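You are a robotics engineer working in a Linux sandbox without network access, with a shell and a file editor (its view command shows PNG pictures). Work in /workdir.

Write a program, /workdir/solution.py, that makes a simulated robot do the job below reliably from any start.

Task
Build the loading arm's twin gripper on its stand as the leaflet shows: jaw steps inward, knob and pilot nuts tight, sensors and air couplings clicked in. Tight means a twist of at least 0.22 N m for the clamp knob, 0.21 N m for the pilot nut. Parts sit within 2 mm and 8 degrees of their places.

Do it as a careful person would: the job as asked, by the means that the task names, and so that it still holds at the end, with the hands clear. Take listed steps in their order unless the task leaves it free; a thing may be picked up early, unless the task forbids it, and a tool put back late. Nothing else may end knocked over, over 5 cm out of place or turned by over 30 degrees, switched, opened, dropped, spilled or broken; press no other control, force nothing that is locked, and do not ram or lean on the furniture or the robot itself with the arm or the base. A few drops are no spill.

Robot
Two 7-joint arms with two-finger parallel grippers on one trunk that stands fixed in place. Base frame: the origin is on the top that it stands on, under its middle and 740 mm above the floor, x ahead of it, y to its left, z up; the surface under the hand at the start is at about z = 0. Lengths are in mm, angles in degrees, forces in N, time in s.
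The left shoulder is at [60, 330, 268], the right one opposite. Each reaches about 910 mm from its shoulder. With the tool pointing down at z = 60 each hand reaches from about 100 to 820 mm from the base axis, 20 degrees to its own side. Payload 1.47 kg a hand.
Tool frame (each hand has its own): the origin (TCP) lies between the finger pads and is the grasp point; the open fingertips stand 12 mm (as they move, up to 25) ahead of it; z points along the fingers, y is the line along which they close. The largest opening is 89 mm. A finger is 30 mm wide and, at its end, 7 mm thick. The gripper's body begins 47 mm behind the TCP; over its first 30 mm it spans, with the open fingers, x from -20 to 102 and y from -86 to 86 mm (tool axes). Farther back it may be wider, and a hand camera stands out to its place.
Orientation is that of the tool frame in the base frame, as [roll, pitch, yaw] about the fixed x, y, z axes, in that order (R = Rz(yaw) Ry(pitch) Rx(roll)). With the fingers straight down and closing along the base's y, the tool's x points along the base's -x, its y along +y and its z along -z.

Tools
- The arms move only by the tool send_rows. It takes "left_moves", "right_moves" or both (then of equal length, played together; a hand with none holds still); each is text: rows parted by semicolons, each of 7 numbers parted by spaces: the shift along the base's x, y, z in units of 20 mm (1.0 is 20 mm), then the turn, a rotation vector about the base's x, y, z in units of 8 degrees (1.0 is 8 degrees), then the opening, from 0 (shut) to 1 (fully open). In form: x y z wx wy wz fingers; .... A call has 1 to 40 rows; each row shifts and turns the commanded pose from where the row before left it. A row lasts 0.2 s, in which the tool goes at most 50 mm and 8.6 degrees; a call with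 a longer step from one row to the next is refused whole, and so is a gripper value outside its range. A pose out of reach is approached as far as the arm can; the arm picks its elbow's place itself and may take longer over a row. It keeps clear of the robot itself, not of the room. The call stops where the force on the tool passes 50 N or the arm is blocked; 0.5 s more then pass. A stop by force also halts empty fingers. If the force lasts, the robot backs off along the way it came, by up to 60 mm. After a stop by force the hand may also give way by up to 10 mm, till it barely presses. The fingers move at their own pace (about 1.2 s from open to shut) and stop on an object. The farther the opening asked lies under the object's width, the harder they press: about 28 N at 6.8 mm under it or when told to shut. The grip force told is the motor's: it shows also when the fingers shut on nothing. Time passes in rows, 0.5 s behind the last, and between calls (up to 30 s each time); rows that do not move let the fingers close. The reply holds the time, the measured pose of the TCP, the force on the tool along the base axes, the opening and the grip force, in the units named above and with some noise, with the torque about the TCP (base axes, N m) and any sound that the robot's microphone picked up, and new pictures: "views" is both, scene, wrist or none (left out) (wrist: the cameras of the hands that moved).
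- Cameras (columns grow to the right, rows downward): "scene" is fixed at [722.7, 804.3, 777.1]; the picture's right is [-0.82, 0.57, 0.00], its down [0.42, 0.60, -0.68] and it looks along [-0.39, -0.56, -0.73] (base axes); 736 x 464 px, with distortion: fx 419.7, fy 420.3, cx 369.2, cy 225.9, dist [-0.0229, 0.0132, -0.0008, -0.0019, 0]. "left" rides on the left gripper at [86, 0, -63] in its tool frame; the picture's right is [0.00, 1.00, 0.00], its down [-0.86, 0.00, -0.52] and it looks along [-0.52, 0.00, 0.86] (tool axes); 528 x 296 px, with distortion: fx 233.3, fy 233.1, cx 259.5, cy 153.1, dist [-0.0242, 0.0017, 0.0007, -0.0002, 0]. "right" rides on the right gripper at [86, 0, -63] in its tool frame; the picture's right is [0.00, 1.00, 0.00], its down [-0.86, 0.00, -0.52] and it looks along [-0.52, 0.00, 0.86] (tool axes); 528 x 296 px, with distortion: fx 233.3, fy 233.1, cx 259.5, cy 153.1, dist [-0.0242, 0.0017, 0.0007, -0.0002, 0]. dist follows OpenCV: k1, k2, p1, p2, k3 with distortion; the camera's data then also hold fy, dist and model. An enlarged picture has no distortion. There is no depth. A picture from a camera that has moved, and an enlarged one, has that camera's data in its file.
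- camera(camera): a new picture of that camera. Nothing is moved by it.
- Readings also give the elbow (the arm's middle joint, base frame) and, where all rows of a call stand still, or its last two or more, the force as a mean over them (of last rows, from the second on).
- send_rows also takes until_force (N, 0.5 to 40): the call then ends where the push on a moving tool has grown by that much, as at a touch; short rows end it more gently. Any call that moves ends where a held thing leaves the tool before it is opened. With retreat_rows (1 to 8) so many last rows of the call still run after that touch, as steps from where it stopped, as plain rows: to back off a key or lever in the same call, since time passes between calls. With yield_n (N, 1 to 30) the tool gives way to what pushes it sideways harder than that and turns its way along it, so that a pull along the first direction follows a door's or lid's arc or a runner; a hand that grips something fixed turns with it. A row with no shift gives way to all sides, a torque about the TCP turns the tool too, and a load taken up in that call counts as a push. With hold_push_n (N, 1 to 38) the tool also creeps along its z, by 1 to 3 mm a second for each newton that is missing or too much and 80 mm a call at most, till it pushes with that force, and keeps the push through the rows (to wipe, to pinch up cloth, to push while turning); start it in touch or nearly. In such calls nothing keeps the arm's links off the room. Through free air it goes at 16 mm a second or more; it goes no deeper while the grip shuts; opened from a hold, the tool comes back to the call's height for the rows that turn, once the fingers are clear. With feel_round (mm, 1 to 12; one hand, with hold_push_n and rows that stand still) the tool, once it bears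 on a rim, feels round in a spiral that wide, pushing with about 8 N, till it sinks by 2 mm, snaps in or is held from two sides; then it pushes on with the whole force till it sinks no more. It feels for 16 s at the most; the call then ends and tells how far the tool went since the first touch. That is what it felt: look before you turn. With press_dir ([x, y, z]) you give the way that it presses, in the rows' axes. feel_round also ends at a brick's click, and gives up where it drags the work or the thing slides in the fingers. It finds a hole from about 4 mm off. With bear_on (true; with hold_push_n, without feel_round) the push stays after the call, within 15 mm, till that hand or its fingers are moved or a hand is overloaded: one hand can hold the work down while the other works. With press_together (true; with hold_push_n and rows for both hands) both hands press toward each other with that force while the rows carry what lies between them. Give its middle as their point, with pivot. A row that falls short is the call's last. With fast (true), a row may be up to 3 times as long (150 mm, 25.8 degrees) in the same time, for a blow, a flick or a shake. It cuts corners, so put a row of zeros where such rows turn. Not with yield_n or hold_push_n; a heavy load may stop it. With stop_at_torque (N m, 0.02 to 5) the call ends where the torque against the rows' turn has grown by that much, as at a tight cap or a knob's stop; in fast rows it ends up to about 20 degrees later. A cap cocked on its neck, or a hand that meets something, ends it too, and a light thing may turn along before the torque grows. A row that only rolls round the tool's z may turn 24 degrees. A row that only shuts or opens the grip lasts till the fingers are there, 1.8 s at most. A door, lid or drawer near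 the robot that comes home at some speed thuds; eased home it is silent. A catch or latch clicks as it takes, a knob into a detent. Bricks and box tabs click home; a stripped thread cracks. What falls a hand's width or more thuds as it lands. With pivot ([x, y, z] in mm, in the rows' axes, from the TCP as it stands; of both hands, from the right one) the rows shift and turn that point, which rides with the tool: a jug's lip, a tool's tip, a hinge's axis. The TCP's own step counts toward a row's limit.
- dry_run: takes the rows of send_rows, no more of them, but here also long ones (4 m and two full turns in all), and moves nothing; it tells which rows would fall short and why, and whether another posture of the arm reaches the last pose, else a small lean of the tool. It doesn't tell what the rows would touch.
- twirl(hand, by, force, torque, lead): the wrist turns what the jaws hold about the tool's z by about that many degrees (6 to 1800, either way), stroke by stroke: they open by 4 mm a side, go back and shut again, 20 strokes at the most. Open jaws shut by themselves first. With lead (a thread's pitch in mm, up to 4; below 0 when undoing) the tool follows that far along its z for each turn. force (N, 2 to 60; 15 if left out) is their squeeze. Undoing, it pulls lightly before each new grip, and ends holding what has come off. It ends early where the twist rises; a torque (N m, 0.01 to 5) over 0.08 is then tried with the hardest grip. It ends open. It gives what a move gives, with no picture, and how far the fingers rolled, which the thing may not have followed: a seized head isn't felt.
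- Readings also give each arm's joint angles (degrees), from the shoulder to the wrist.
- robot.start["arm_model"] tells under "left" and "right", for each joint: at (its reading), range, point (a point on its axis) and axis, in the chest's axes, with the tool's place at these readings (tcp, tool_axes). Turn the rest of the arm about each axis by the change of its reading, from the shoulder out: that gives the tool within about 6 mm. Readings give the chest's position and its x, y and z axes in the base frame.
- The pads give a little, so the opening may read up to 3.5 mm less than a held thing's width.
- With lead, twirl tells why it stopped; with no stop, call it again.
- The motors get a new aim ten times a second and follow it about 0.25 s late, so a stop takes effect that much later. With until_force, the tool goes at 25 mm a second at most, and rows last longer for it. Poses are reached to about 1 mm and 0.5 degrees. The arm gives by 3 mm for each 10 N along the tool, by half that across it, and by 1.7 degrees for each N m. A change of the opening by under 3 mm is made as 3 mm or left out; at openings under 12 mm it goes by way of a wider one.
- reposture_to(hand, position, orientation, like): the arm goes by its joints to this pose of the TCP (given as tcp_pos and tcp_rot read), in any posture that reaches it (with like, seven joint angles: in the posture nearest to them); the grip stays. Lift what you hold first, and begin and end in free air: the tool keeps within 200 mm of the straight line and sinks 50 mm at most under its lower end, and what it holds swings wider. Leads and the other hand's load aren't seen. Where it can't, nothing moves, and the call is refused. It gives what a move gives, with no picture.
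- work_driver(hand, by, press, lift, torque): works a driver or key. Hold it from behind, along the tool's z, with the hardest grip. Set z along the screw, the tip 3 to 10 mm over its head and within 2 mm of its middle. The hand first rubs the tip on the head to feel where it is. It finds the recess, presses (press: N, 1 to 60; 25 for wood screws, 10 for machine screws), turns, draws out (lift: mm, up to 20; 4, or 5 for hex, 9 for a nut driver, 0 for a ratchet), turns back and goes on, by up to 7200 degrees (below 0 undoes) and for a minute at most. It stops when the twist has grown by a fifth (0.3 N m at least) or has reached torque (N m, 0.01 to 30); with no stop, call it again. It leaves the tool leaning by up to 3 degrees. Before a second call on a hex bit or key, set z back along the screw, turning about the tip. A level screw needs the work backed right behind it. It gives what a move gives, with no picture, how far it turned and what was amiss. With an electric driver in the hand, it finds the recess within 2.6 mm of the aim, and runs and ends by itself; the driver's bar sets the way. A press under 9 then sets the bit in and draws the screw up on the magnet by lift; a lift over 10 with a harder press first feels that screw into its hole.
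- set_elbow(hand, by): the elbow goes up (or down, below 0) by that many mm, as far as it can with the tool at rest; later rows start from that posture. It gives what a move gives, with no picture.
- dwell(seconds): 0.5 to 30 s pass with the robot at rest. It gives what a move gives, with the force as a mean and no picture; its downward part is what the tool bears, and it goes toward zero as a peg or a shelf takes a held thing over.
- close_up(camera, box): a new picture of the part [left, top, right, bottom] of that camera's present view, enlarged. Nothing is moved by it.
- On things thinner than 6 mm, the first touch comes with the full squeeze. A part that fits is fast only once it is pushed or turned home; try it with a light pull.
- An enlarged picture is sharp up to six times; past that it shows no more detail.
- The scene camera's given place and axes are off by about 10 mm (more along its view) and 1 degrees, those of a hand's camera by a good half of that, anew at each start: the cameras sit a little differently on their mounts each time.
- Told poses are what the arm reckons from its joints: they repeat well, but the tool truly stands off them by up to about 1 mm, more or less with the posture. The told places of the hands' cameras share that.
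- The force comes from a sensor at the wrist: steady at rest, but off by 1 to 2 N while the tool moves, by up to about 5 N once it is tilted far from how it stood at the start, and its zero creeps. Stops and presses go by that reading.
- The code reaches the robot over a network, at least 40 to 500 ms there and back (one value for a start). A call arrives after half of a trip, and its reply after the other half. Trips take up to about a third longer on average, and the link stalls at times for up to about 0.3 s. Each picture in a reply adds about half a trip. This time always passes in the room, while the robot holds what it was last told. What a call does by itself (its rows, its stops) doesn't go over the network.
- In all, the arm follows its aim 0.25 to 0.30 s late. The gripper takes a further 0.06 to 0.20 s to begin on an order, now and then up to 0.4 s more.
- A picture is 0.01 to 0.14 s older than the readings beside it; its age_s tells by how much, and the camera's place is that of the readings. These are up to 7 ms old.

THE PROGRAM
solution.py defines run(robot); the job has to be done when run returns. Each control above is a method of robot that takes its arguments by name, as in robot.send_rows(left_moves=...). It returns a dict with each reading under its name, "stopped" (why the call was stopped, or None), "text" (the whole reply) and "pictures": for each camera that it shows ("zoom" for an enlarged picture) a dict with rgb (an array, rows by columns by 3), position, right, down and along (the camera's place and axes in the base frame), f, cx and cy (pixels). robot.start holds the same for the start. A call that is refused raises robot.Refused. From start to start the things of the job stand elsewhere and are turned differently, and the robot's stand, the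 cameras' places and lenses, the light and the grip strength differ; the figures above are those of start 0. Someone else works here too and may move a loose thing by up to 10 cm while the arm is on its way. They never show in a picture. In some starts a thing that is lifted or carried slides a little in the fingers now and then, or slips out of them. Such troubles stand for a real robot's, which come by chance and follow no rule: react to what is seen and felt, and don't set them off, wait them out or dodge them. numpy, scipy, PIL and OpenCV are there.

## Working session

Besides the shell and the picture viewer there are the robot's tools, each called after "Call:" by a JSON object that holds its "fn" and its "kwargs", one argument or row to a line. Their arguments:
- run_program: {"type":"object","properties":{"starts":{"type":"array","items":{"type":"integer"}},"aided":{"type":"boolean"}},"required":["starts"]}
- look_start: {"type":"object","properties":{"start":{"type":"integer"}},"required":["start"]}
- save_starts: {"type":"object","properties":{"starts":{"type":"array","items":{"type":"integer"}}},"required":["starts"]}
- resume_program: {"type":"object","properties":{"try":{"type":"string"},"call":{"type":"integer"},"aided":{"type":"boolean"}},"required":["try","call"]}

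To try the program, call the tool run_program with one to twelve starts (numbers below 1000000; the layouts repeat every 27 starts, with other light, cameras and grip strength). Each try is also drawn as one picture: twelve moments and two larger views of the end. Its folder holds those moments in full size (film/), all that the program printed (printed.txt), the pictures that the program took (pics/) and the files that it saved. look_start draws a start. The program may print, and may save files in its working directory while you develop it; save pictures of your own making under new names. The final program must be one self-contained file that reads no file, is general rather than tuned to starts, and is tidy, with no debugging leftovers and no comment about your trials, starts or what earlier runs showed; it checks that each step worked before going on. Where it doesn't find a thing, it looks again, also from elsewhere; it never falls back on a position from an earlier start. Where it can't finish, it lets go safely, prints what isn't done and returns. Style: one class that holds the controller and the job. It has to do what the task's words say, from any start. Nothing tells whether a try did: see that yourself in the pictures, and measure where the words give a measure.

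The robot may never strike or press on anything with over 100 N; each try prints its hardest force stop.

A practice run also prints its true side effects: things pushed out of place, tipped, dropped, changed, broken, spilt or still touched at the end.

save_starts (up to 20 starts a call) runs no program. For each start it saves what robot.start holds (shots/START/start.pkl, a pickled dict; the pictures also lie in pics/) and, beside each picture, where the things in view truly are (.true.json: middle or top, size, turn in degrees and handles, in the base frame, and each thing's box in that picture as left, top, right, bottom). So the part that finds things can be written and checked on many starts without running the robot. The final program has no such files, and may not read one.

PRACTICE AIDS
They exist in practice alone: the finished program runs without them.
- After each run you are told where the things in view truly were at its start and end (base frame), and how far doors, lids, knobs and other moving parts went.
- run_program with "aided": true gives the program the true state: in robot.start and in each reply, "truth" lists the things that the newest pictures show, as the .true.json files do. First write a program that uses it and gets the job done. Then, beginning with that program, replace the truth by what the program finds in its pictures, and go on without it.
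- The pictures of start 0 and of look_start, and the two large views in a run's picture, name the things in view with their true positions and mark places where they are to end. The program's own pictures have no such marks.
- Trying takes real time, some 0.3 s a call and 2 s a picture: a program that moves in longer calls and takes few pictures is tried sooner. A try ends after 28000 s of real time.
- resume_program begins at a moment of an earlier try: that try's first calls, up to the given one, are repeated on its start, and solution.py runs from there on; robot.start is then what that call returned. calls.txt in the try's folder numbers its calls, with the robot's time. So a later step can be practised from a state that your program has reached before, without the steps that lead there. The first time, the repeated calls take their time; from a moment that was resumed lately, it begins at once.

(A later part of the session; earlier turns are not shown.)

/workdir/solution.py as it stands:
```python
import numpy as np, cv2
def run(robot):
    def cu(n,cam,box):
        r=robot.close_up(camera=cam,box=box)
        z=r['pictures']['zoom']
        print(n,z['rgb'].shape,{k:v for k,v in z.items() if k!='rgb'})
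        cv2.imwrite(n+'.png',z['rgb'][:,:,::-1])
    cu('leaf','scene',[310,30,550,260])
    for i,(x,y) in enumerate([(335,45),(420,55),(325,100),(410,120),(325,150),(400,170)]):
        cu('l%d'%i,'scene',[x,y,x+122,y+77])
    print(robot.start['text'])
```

View /workdir/v/a.png

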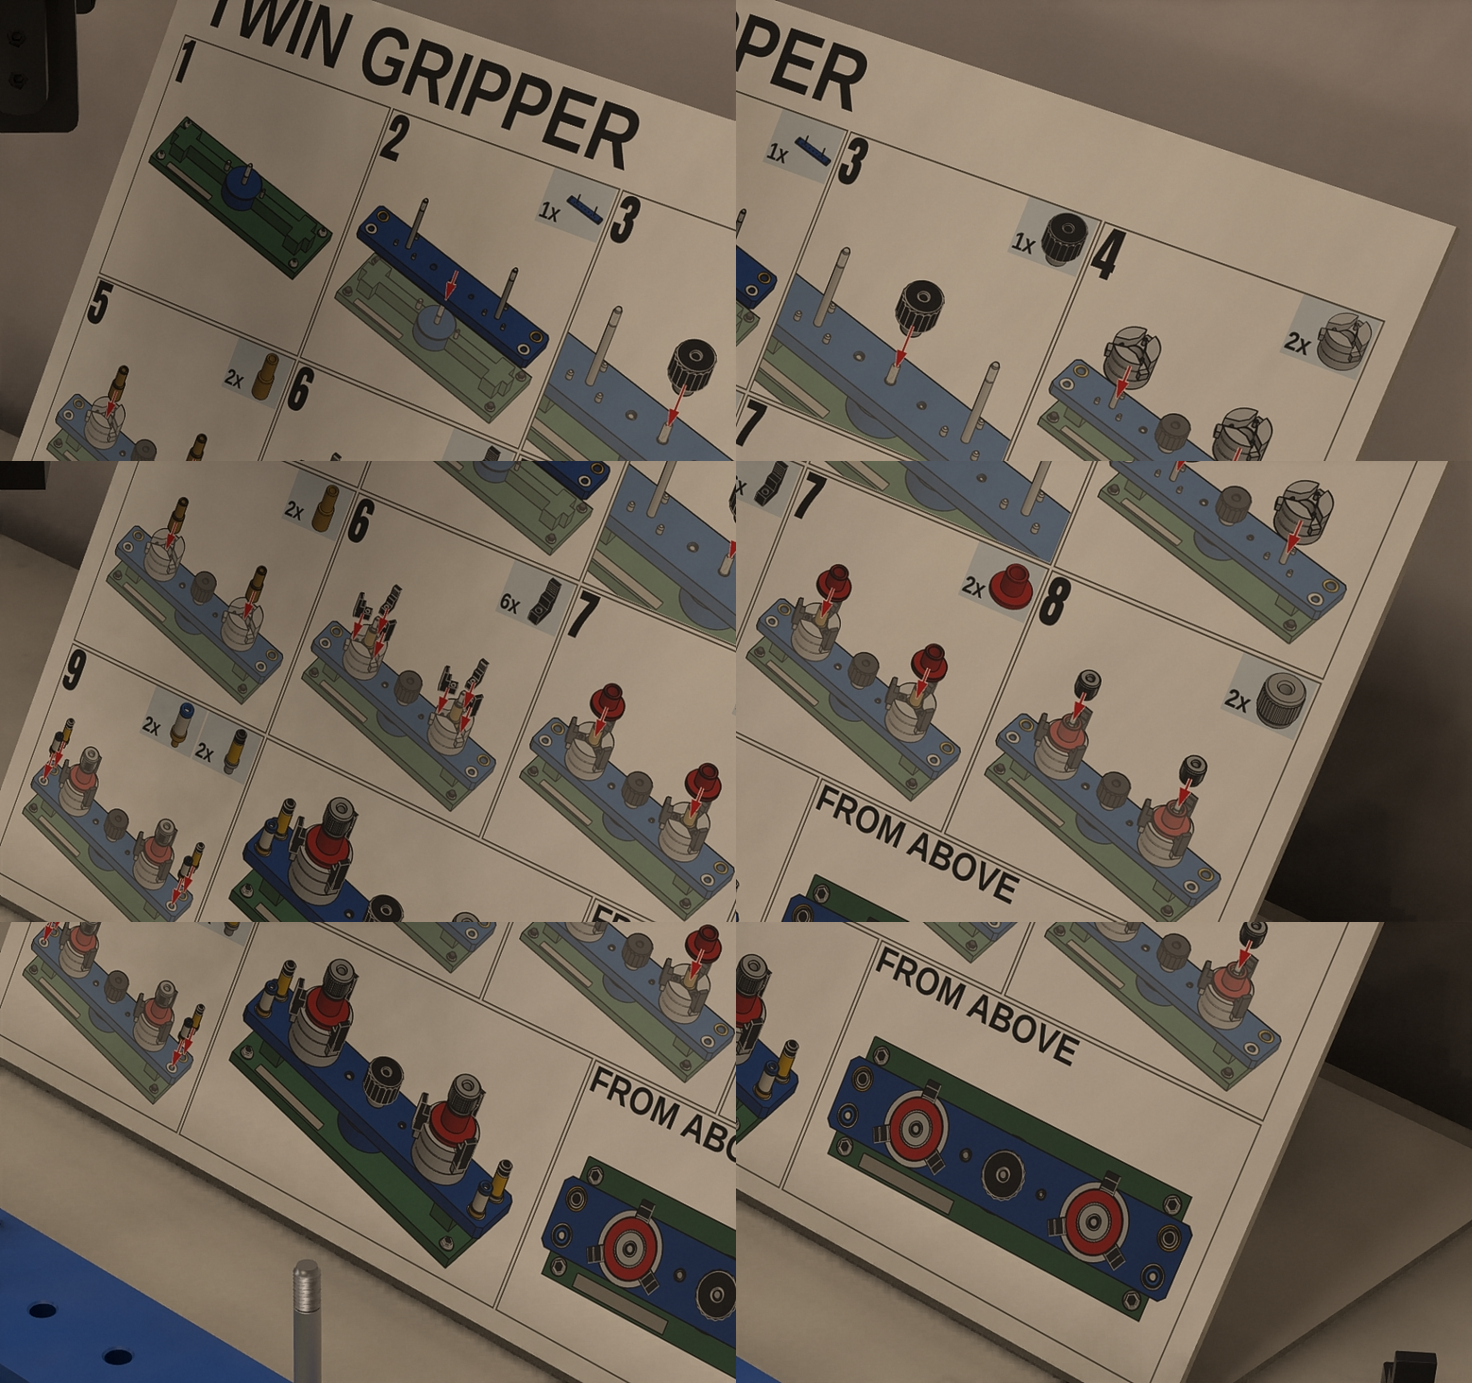

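View /workdir/runs/002_start1/film.png

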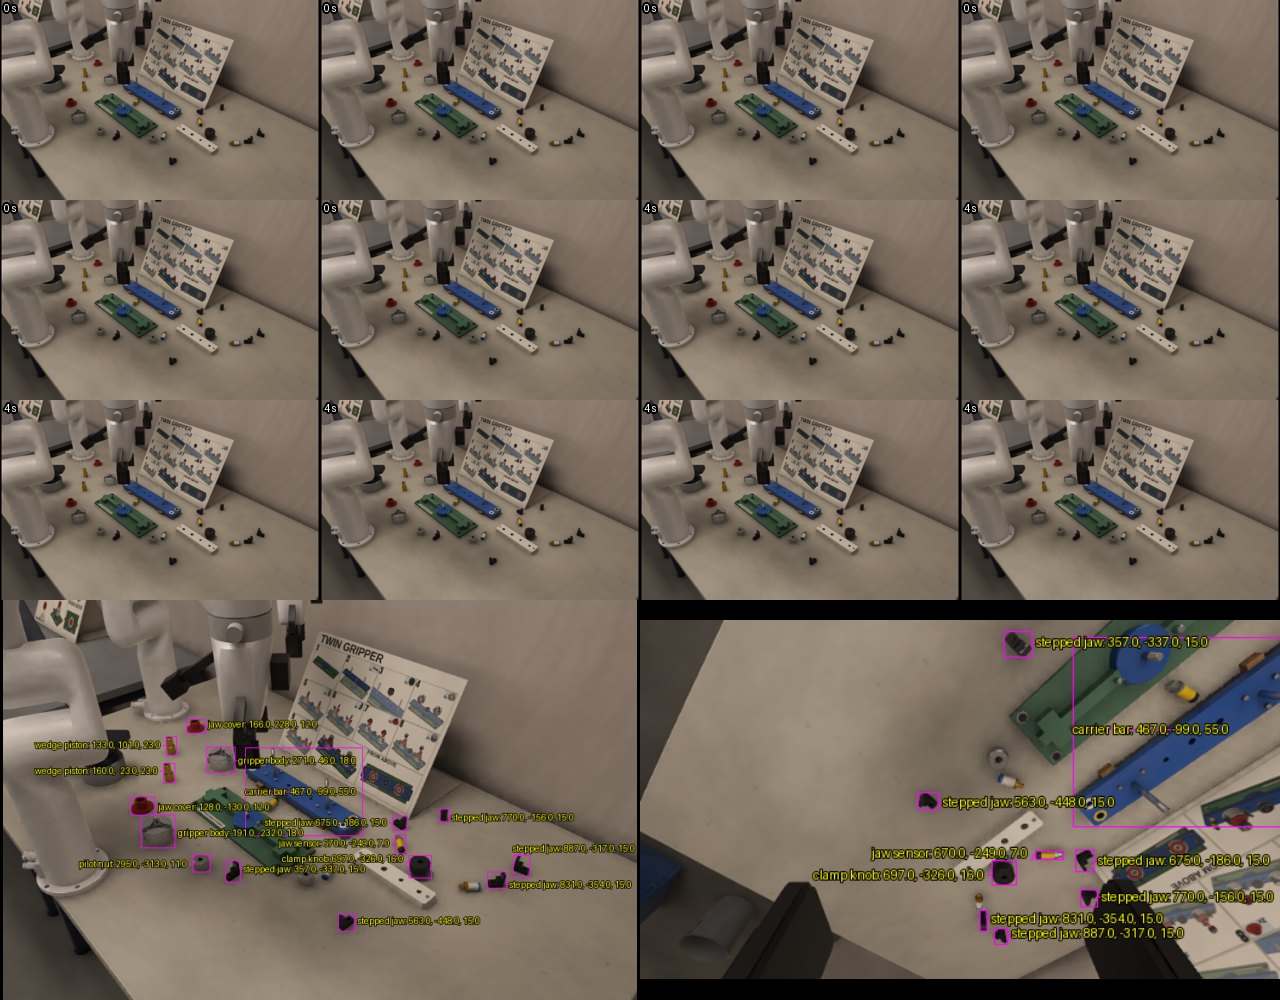

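```bash
cd /workdir; cat > lay.py <<'E'
import json,numpy as np,cv2
col={'carrier bar':(200,80,0),'gripper body':(130,130,130),'wedge piston':(0,140,200),'jaw cover':(0,0,220),'stepped jaw':(0,0,0),'clamp knob':(80,0,80),'pilot nut':(160,160,0),'jaw sensor':(0,220,220)}
tiles=[]
for s in range(20):
    T=json.load(open(f'shots/{s}/pics/000_scene.true.json'))['things']
    im=np.full((300,360,3),255,np.uint8)
    P=lambda x,y:(int(180-y*0.22),int(250-x*0.22))
    for y in(330,-330):
        cv2.circle(im,P(60,y),14,(200,200,200),-1);cv2.circle(im,P(60,y),int(760*.22),(200,230,200),1)
    for t in T:
        x,y,z=t['centre']
        if t['name']=='carrier bar':
            a=np.radians(t['yaw']);d=162*np.array([np.cos(a),np.sin(a)])
            cv2.line(im,P(x-d[0],y-d[1]),P(x+d[0],y+d[1]),col[t['name']],12)
            cv2.circle(im,P(x+d[0],y+d[1]),3,(255,255,255),-1)
        else: cv2.circle(im,P(x,y),max(2,int(t['size'][0]*.11)),col[t['name']],-1)
    cv2.putText(im,str(s),(5,20),0,.7,(0,0,0),2);cv2.rectangle(im,(0,0),(359,299),(0,0,0),1)
    tiles.append(im)
    print(s,T[0]['centre'],T[0]['yaw'],[ (t['name'],t['tilt']) for t in T if t['tilt']>3], 'maxreach',max(min(np.hypot(t['centre'][0]-60,t['centre'][1]-y) for y in(330,-330)) for t in T).round(),'min',min(min(np.hypot(t['centre'][0]-60,t['centre'][1]-y) for y in(330,-330)) for t in T).round())
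cv2.imwrite('v/lay.png',np.vstack([np.hstack(tiles[i:i+5]) for i in range(0,20,5)]))
E
python3 lay.py
```

```text
0 [445.0, 119.0, 55.0] 43.0 [('jaw sensor', 93)] maxreach 646.0 min 132.0
1 [467.0, -99.0, 55.0] -45.0 [('jaw sensor', 93)] maxreach 827.0 min 147.0Traceback (most recent call last):
  File "/workdir/lay.py", line 16, in <module>
    else: cv2.circle(im,P(x,y),max(2,int(t['size'][0]*.11)),col[t['name']],-1)
                                                            ~~~^^^^^^^^^^^
KeyError: 'air coupling'
```

View /workdir/v/lay.png

```text
The path /workdir/v/lay.png does not exist. Please provide a valid path.
```

View /workdir/v/m8.png

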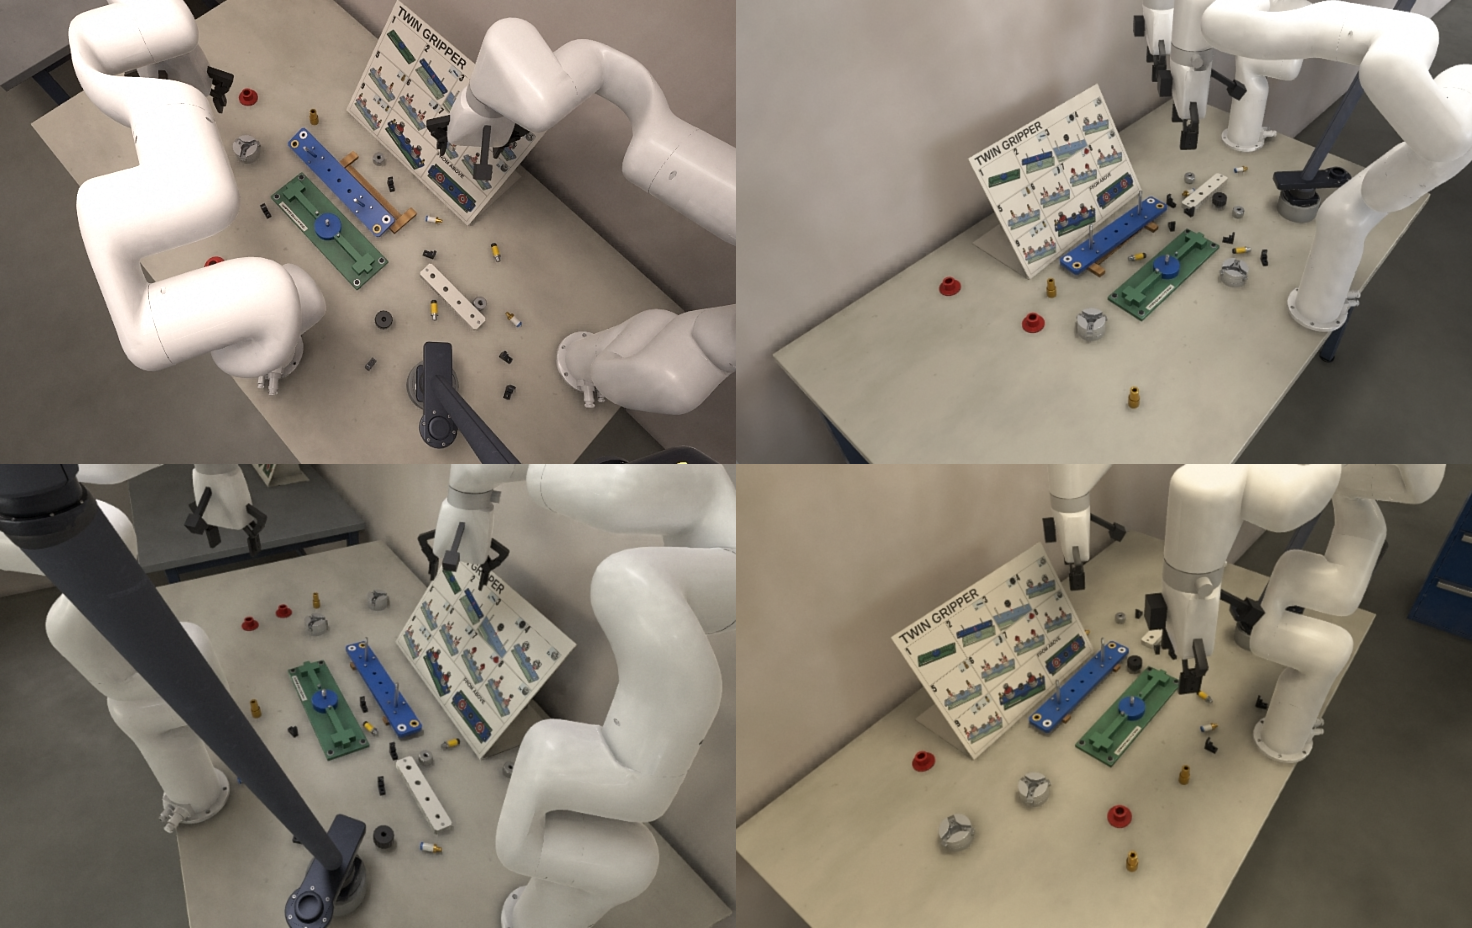

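```bash
cd /workdir; sed -i "s/'jaw sensor':(0,220,220)}/'jaw sensor':(0,220,220),'air coupling':(255,150,150)}/" lay.py; python3 lay.py; python3 -c "
import json,collections
D=collections.defaultdict(set)
for s in range(20):
  for c in('scene','left','right'):
    for t in json.load(open(f'shots/{s}/pics/000_{c}.true.json'))['things']: D[t['name']].add((tuple(t['size']),t['tilt'],t['centre'][2],tuple(t['foot_top_z']),tuple(k for k in t if k not in('box','name','centre','size','yaw','tilt','foot_top_z'))))
for k,v in D.items(): print(k,v)
"
```

```text
0 [445.0, 119.0, 55.0] 43.0 [('jaw sensor', 93)] maxreach 646.0 min 132.0
1 [467.0, -99.0, 55.0] -45.0 [('jaw sensor', 93)] maxreach 827.0 min 147.0
2 [467.0, 170.0, 55.0] -135.0 [('jaw sensor', 93), ('air coupling', 94)] maxreach 700.0 min 153.0
3 [467.0, -170.0, 55.0] -45.0 [('jaw sensor', 93)] maxreach 791.0 min 143.0
4 [533.0, 83.0, 50.0] -134.0 [('carrier bar', 17), ('jaw sensor', 93)] maxreach 709.0 min 134.0
5 [467.0, 170.0, 55.0] -135.0 [('jaw sensor', 93)] maxreach 724.0 min 97.0
6 [467.0, 170.0, 55.0] -135.0 [('jaw sensor', 93), ('air coupling', 94)] maxreach 739.0 min 240.0
7 [467.0, -170.0, 55.0] -45.0 [('jaw sensor', 93)] maxreach 744.0 min 152.0
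8 [440.0, 223.0, 50.0] 45.0 [('carrier bar', 20), ('jaw sensor', 93)] maxreach 630.0 min 171.0
9 [471.0, 74.0, 55.0] 42.0 [('jaw sensor', 93)] maxreach 801.0 min 168.0
10 [467.0, 99.0, 55.0] -135.0 [('jaw sensor', 93), ('air coupling', 94)] maxreach 744.0 min 209.0
11 [467.0, 99.0, 55.0] -135.0 [('jaw sensor', 93), ('air coupling', 94)] maxreach 770.0 min 101.0
12 [502.0, 134.0, 55.0] -135.0 [('jaw sensor', 93), ('air coupling', 94)] maxreach 750.0 min 150.0
13 [467.0, 99.0, 55.0] -135.0 [('jaw sensor', 93)] maxreach 602.0 min 164.0
14 [467.0, -170.0, 55.0] -45.0 [('jaw sensor', 93)] maxreach 739.0 min 170.0
15 [467.0, -170.0, 55.0] -45.0 [('jaw sensor', 93)] maxreach 672.0 min 144.0
16 [502.0, 134.0, 55.0] -135.0 [('jaw sensor', 93)] maxreach 704.0 min 123.0
17 [467.0, 170.0, 55.0] -135.0 [('jaw sensor', 93)] maxreach 701.0 min 174.0
18 [483.0, 226.0, 55.0] -150.0 [('jaw sensor', 93)] maxreach 692.0 min 130.0
19 [396.0, 99.0, 55.0] -135.0 [('jaw sensor', 93), ('air coupling', 94)] maxreach 590.0 min 136.0
carrier bar {((324.0, 58.0, 86.0), 17, 50.0, (0.0, 100.0), ()), ((324.0, 58.0, 86.0), 0, 55.0, (12.0, 98.0), ()), ((324.0, 58.0, 86.0), 20, 50.0, (0.0, 101.0), ())}
gripper body {((65.0, 63.0, 36.0), 0, 18.0, (0.0, 36.0), ())}
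wedge piston {((21.0, 21.0, 45.0), 0, 23.0, (0.0, 45.0), ())}
jaw cover {((48.0, 48.0, 24.0), 0, 12.0, (0.0, 24.0), ())}
stepped jaw {((26.0, 12.0, 29.0), 0, 15.0, (0.0, 29.0), ())}
clamp knob {((36.0, 36.0, 32.0), 0, 16.0, (0.0, 32.0), ())}
pilot nut {((28.0, 28.0, 22.0), 0, 11.0, (0.0, 22.0), ())}
jaw sensor {((16.0, 16.0, 44.0), 93, 7.0, (-3.0, 18.0), ())}
air coupling {((16.0, 16.0, 38.0), 94, 8.0, (-5.0, 20.0), ())}
```

View /workdir/v/lay.png

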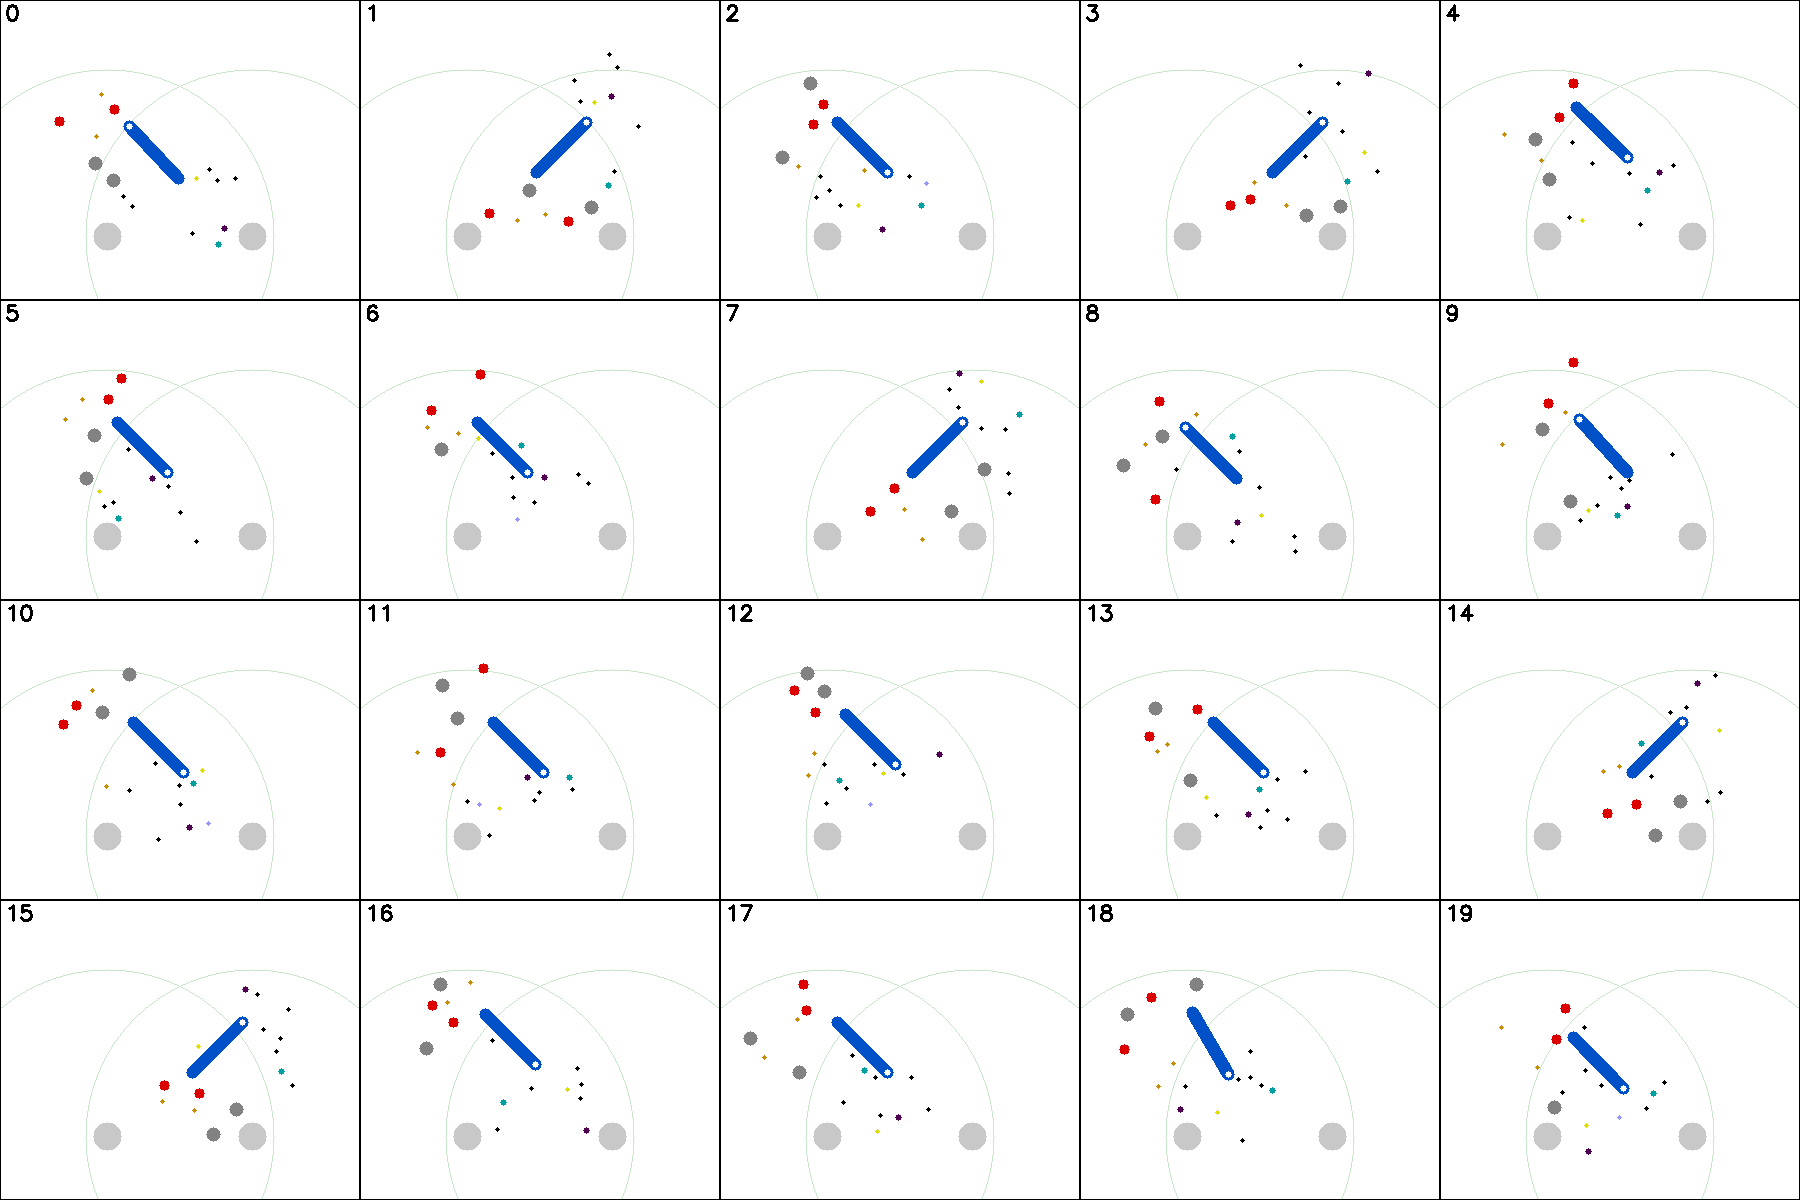

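```bash
cd /workdir; mkdir -p dev; cat > dev/x0.py <<'E'
import numpy as np, cv2, pickle, time
from scipy.spatial.transform import Rotation as Rot
def eul(r): return Rot.from_euler('xyz',r,degrees=True).as_matrix()
def rv(v): return Rot.from_rotvec(np.radians(v)).as_matrix()
def Rz(a): return rv([0,0,a])
DOWN=eul([180,0,180])
CAMP=np.array([86,0,-63.]); a_=np.arctan2(.517,.856)
CAMR=np.array([[0,1,0],[-np.cos(a_),0,-np.sin(a_)],[-np.sin(a_),0,np.cos(a_)]]).T
class X:
    def __init__(s,robot):
        s.r=robot; s.last=dict(robot.start); s.g={h:s.last[h+'_width']/89 for h in('left','right')}; s.n=0
    def upd(s,r):
        s.last.update(r); return r
    def pose(s,h): return np.array(s.last[h+'_tcp_pos']),eul(s.last[h+'_tcp_rot'])
    def rows(s,h,dp,dr,g=None,step=45,n=None,tail=0,**kw):
        if g is not None: s.g[h]=g
        dp=np.array(dp,float);dr=np.array(dr,float)
        n=n or max(1,int(np.ceil(max(np.linalg.norm(dp)/step,np.linalg.norm(dr)/8.3))))
        row=' '.join('%.4f'%v for v in [*(dp/20/n),*(dr/8/n),min(1,s.g[h])])
        z='0 0 0 0 0 0 %.4f'%min(1,s.g[h])
        kw.setdefault('views','none')
        return s.upd(s.r.send_rows(**{h+'_moves':';'.join([row]*n+[z]*tail)},**kw))
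    def move(s,h,p,R,**kw):
        p0,R0=s.pose(h)
        r=s.rows(h,np.array(p)-p0,np.degrees(Rot.from_matrix(R@R0.T).as_rotvec()),**kw)
        p1,R1=s.pose(h)
        print('move',h,np.round(p,1),'err',np.round(p1-p,1),np.degrees(Rot.from_matrix(R1@R.T).as_rotvec()).round(2),r['stopped'],r[h+'_joint angles'],r[h+'_contact_force'],r['t'])
        return r
    def viewpose(s,P,dist,az,lean):
        R=Rz(az)@rv([0,31.1-lean,0])@DOWN
        C=np.array(P)-dist*(R@CAMR[:,2])
        return C-R@CAMP,R
    def zoom(s,h,P,name,k=3):
        p,R=s.pose(h); c=CAMR.T@(R.T@(np.array(P)-p)-CAMP)
        u,v=259.5+233.3*c[0]/c[2],153.1+233.3*c[1]/c[2]
        w,hh=528/k,296/k
        l=min(max(u-w/2,0),528-w);t=min(max(v-hh/2,0),296-hh)
        r=s.r.close_up(camera=h,box=[l,t,l+w,t+hh])
        z=r['pictures']['zoom']; z=dict(z); z['tcp']=(p,R)
        pickle.dump(z,open(name+'.pkl','wb')); cv2.imwrite(name+'.png',z['rgb'][:,:,::-1])
        return r
E
cat dev/x0.py > solution.py; cat >> solution.py <<'E'
def run(robot):
    x=X(robot)
    def see(h,name,P,dist,az,lean,k):
        p,R=x.viewpose(P,dist,az,lean)
        p0,R0=x.pose(h)
        x.move(h,p,R)
        r=x.zoom(h,P,name,k)
        return r
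    x.move('right',[300,-330,330],DOWN)
    r=see('left','stand_top',[367,197,20],260,-45,0,1.4)
    print(r['text'],r.keys(),r['pictures']['zoom']['rgb'].shape,r['pictures']['zoom']['f'])
    see('left','hub_top',[367,197,40],220,-45,0,5)
    see('left','bar_top',[445,119,30],260,-45,0,1.4)
    see('left','bar_obl',[445,119,30],260,-45,45,1.4)
    see('left','stand_obl',[367,197,20],260,-45,45,1.4)
    see('left','hub_obl',[367,197,40],220,-45,45,5)
    see('left','body_top',[392,383,30],190,0,0,4)
    see('left','body_obl',[392,383,18],190,0,45,4)
    see('left','piston_top',[516,381,30],190,0,0,6)
    see('left','piston_obl',[516,381,23],190,0,50,5)
    see('left','cover_top',[583,548,12],190,0,0,5)
    see('left','cover_obl',[583,548,12],190,0,50,5)
    x.move('left',[300,400,330],DOWN)
    see('right','jaw_top',[323,-251,15],190,0,0,6)
    see('right','jaw_obl',[323,-251,15],190,0,45,6)
    see('right','jaw_obl2',[323,-251,15],190,90,50,6)
    see('right','sensor_top',[327,-73,8],190,45,0,6)
    see('right','rack_top',[200,-70,8],220,45,0,2)
    x.upd(robot.camera(camera='right'))
    x.upd(robot.camera(camera='scene'))
E
```

```text
(no output)
```

Call:
{"fn": "run_program", "kwargs": {
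  "starts": [0]
}}

```text
start 0: the program ran to its end; ended at 56 s after 38 calls; force stops 0; side effects: none; picture: runs/003_start0/film.png
truly, at the start (base frame, mm): carrier bar middle [445.0, 119.0, 55.0], turned 43.0 degrees; gripper body middle [392.0, 383.0, 18.0], turned 23.0 degrees; wedge piston middle [705.0, 358.0, 23.0], turned -174.0 degrees; jaw cover middle [640.0, 296.0, 12.0], turned 132.0 degrees; stepped jaw middle [241.0, 255.0, 15.0], turned -127.0 degrees; stepped jaw middle [366.0, -135.0, 15.0], turned -35.0 degrees; stepped jaw middle [323.0, -251.0, 15.0], turned -180.0 degrees; gripper body middle [318.0, 303.0, 18.0], turned -87.0 degrees; wedge piston middle [516.0, 381.0, 23.0], turned 125.0 degrees; jaw cover middle [583.0, 548.0, 12.0], turned 61.0 degrees; stepped jaw middle [77.0, -57.0, 15.0], turned 92.0 degrees; stepped jaw middle [197.0, 216.0, 15.0], turned 92.0 degrees; stepped jaw middle [314.0, -170.0, 15.0], turned -127.0 degrees; clamp knob middle [100.0, -204.0, 16.0], turned 79.0 degrees; pilot nut middle [24.0, -175.0, 11.0], turned -10.0 degrees; jaw sensor middle [327.0, -73.0, 7.0], turned -145.0 degrees
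truly, at the end (base frame, mm): carrier bar middle [445.0, 119.0, 55.0], turned 43.0 degrees; gripper body middle [392.0, 383.0, 18.0], turned 23.0 degrees; wedge piston middle [705.0, 358.0, 23.0], turned -174.0 degrees; jaw cover middle [640.0, 296.0, 12.0], turned 132.0 degrees; stepped jaw middle [241.0, 255.0, 15.0], turned -127.0 degrees; stepped jaw middle [366.0, -135.0, 15.0], turned -35.0 degrees; stepped jaw middle [323.0, -251.0, 15.0], turned -180.0 degrees; gripper body middle [318.0, 303.0, 18.0], turned -87.0 degrees; wedge piston middle [516.0, 381.0, 23.0], turned 125.0 degrees; jaw cover middle [583.0, 548.0, 12.0], turned 61.0 degrees; stepped jaw middle [77.0, -57.0, 15.0], turned 92.0 degrees; stepped jaw middle [197.0, 216.0, 15.0], turned 92.0 degrees; stepped jaw middle [314.0, -170.0, 15.0], turned -127.0 degrees; clamp knob middle [100.0, -204.0, 16.0], turned 79.0 degrees; pilot nut middle [24.0, -175.0, 11.0], turned -10.0 degrees; jaw sensor middle [327.0, -73.0, 7.0], turned -145.0 degrees
3.7, 121.0, 81.6, 21.2, 102.0, 147.5] [0.5, 1.1, -0.7] 10.2
move left [384.7 179.3 173.3] err [0.5 0.6 1. ] [-0.07  0.07 -0.02] None [-22.2, -36.0, 43.6, 153.2, 41.8, 49.0, 126.4] [0.0, -0.7, 0.0] 13.2
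move left [306.7 257.3 163.3] err [-0.2 -0.2 -0.1] [-0.21  0.07 -0.05] None [-16.3, -58.8, 28.1, 170.0, 39.2, 60.7, 117.9] [-0.2, -0.4, -0.2] 15.6
move left [326.7 237.3 155. ] err [ 0.1 -0.8 -0.2] [0.21 0.07 0.02] None [-16.3, -50.9, 33.6, 167.0, 42.5, 54.3, 119.7] [-0.5, -0.6, -0.2] 17.6
move left [433.  383.  121.6] err [-0.1  0.3  0.6] [0.17 0.1  0.3 ] None [-4.1, 15.3, -2.2, 115.3, -2.7, 80.4, 175.1] [0.6, 0.8, -0.7] 21.2
move left [356.2 383.  111.8] err [ 0.3 -0.6  0.3] [ 0.19 -0.1  -0.25] None [-8.4, -32.5, -3.3, 171.9, 1.8, 26.9, 166.8] [0.2, -0.1, -0.1] 24.2
move left [557.  381.  121.6] err [-0.4  0.7 -0.7] [ 0.09  0.3  -0.05] None [-3.1, 38.5, -2.1, 79.7, -1.5, 93.0, 175.1] [0.8, 0.5, -0.5] 27.0
move left [472.2 381.  113.3] err [-0.4  0.3  0.6] [ 0.09 -0.2  -0.17] None [-3.3, -8.4, -3.9, 154.8, 7.1, 14.7, 166.0] [-0.2, -0.2, -0.1] 30.2
move left [624.  548.  103.6] err [-5.7 -6.2  0.1] [ 0.  -2.1  0.2] None [-14.9, 71.2, -9.6, 25.0, -0.5, 111.5, 159.9] [0.3, 0.5, -0.9] 33.4
move left [539.2 548.  102.3] err [-0.8 -0.8 -0.1] [-0.09  0.1   0.17] None [-21.5, 12.5, -3.7, 129.9, 23.6, 22.2, 134.4] [-0.2, -0.7, 0.1] 36.7
move left [300 400 330] err [-0.3  0.2 -0.2] [ 0.3 -0.3  0. ] None [-19.8, -45.7, 2.3, 137.6, 1.5, 87.7, 161.7] [0.2, 0.3, -0.2] 40.3
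move right [ 364.  -251.   106.6] err [-0.2 -0.3 -0.3] [ 0.09 -0.2   0.15] None [35.8, 6.4, -25.6, 131.1, 8.0, 73.9, -174.8] [0.4, 1.4, -0.1] 43.2
move right [ 287.2 -251.   108.8] err [-0.9  0.  -0.4] [ 0.19 -0.   -0.05] None [33.2, -55.0, -17.8, 181.3, -29.2, 42.6, -138.7] [-0.6, -0.6, 0.3] 46.2
move right [ 323.  -294.8  105.3] err [-15.1  19.6   2.8] [ -1.79   1.66 -38.49] None [65.6, -115.8, -75.9, 171.0, -80.7, 100.9, -175.7] [-0.7, -0.4, 0.1] 49.6
move right [356.  -44.   99.6] err [ -45.7 -194.     4.4] [ 30.47 -25.53   3.73] stopped in row 3 (right hand): the arm was blocked (forearm on something outside); the commanded pose is now the measured one [85.1, -99.6, -72.2, 164.7, -76.5, 95.2, -159.6] [-0.3, -0.1, -0.1] 52.0
move right [229.  -41.  129.6] err [  79.7 -196.1  -26.1] [ 30.39 -25.33   3.4 ] stopped in row 2 (right hand): the arm was blocked (forearm on something outside); the commanded pose is now the measured one [85.2, -99.5, -72.2, 164.8, -76.3, 95.1, -159.0] [-0.1, 0.0, 0.2] 53.9
```

```bash
cd /workdir; head -30 runs/003_start0/printed.txt; cat > mont.py <<'E'
import sys,cv2,numpy as np
def mont(files,cols,out='/workdir/v/a.png',scale=1):
    ims=[cv2.imread(f) if isinstance(f,str) else f for f in files]
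    if scale!=1: ims=[cv2.resize(i,None,fx=scale,fy=scale,interpolation=cv2.INTER_AREA if scale<1 else cv2.INTER_CUBIC) for i in ims]
    H=max(i.shape[0] for i in ims);W=max(i.shape[1] for i in ims)
    rows=(len(ims)+cols-1)//cols
    M=np.zeros((rows*H,cols*W,3),np.uint8)
    for k,i in enumerate(ims):
        if i.ndim==2:i=cv2.cvtColor(i,cv2.COLOR_GRAY2BGR)
        y,x=k//cols*H,k%cols*W
        M[y:y+i.shape[0],x:x+i.shape[1]]=i
        if isinstance(files[k],str): cv2.putText(M,files[k].split('/')[-1][:-4],(x+3,y+14),0,.45,(0,255,255),1)
    cv2.imwrite(out,M)
if __name__=='__main__': mont(sys.argv[3:],int(sys.argv[1]),scale=float(sys.argv[2]))
E
cd runs/003_start0; python3 ../../mont.py 3 1 stand_top.png hub_top.png bar_top.png bar_obl.png stand_obl.png hub_obl.png body_top.png body_obl.png piston_top.png piston_obl.png cover_top.png cover_obl.png jaw_top.png jaw_obl.png jaw_obl2.png
```

```text
move right [ 300 -330  330] err [ 0.4 -0.2  0.2] [ 0.   0.1 -0. ] None [22.8, -49.1, -13.8, 137.9, -10.4, 90.5, -166.4] [-0.2, 0.0, 0.1] 3.4
move left [396.  168.  181.6] err [ 0.   1.6 -0. ] [ 0.39  0.03 -0.16] None [-84.4, -25.6, 106.7, 113.0, 10.4, 88.7, 149.7] [0.5, 1.8, -0.4] 6.0
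1.37 times; it has an f, cx and cy of its own dict_keys(['stopped', 'text', '1.37 times; it has an f, cx and cy of its own', 'pictures']) (296, 528, 3) 319.9
move left [396.  168.  161.6] err [-0.6 -1.1 -1.1] [-0.26 -0.02  0.  ] None [-85.6, -27.6, 108.3, 114.7, 12.9, 85.9, 148.7] [0.0, 1.1, -0.9] 7.9
move left [474.   90.  191.6] err [0.3 0.1 0.1] [-0.2  -0.08  0.05] None [-106.8, -43.7, 121.0, 81.6, 21.2, 102.0, 147.5] [0.5, 1.1, -0.7] 10.2
move left [384.7 179.3 173.3] err [0.5 0.6 1. ] [-0.07  0.07 -0.02] None [-22.2, -36.0, 43.6, 153.2, 41.8, 49.0, 126.4] [0.0, -0.7, 0.0] 13.2
move left [306.7 257.3 163.3] err [-0.2 -0.2 -0.1] [-0.21  0.07 -0.05] None [-16.3, -58.8, 28.1, 170.0, 39.2, 60.7, 117.9] [-0.2, -0.4, -0.2] 15.6
move left [326.7 237.3 155. ] err [ 0.1 -0.8 -0.2] [0.21 0.07 0.02] None [-16.3, -50.9, 33.6, 167.0, 42.5, 54.3, 119.7] [-0.5, -0.6, -0.2] 17.6
move left [433.  383.  121.6] err [-0.1  0.3  0.6] [0.17 0.1  0.3 ] None [-4.1, 15.3, -2.2, 115.3, -2.7, 80.4, 175.1] [0.6, 0.8, -0.7] 21.2
move left [356.2 383.  111.8] err [ 0.3 -0.6  0.3] [ 0.19 -0.1  -0.25] None [-8.4, -32.5, -3.3, 171.9, 1.8, 26.9, 166.8] [0.2, -0.1, -0.1] 24.2
move left [557.  381.  121.6] err [-0.4  0.7 -0.7] [ 0.09  0.3  -0.05] None [-3.1, 38.5, -2.1, 79.7, -1.5, 93.0, 175.1] [0.8, 0.5, -0.5] 27.0
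move left [472.2 381.  113.3] err [-0.4  0.3  0.6] [ 0.09 -0.2  -0.17] None [-3.3, -8.4, -3.9, 154.8, 7.1, 14.7, 166.0] [-0.2, -0.2, -0.1] 30.2
move left [624.  548.  103.6] err [-5.7 -6.2  0.1] [ 0.  -2.1  0.2] None [-14.9, 71.2, -9.6, 25.0, -0.5, 111.5, 159.9] [0.3, 0.5, -0.9] 33.4
move left [539.2 548.  102.3] err [-0.8 -0.8 -0.1] [-0.09  0.1   0.17] None [-21.5, 12.5, -3.7, 129.9, 23.6, 22.2, 134.4] [-0.2, -0.7, 0.1] 36.7
move left [300 400 330] err [-0.3  0.2 -0.2] [ 0.3 -0.3  0. ] None [-19.8, -45.7, 2.3, 137.6, 1.5, 87.7, 161.7] [0.2, 0.3, -0.2] 40.3
move right [ 364.  -251.   106.6] err [-0.2 -0.3 -0.3] [ 0.09 -0.2   0.15] None [35.8, 6.4, -25.6, 131.1, 8.0, 73.9, -174.8] [0.4, 1.4, -0.1] 43.2
move right [ 287.2 -251.   108.8] err [-0.9  0.  -0.4] [ 0.19 -0.   -0.05] None [33.2, -55.0, -17.8, 181.3, -29.2, 42.6, -138.7] [-0.6, -0.6, 0.3] 46.2
move right [ 323.  -294.8  105.3] err [-15.1  19.6   2.8] [ -1.79   1.66 -38.49] None [65.6, -115.8, -75.9, 171.0, -80.7, 100.9, -175.7] [-0.7, -0.4, 0.1] 49.6
move right [356.  -44.   99.6] err [ -45.7 -194.     4.4] [ 30.47 -25.53   3.73] stopped in row 3 (right hand): the arm was blocked (forearm on something outside); the commanded pose is now the measured one [85.1, -99.6, -72.2, 164.7, -76.5, 95.2, -159.6] [-0.3, -0.1, -0.1] 52.0
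move right [229.  -41.  129.6] err [  79.7 -196.1  -26.1] [ 30.39 -25.33   3.4 ] stopped in row 2 (right hand): the arm was blocked (forearm on something outside); the commanded pose is now the measured one [85.2, -99.5, -72.2, 164.8, -76.3, 95.1, -159.0] [-0.1, 0.0, 0.2] 53.9
```

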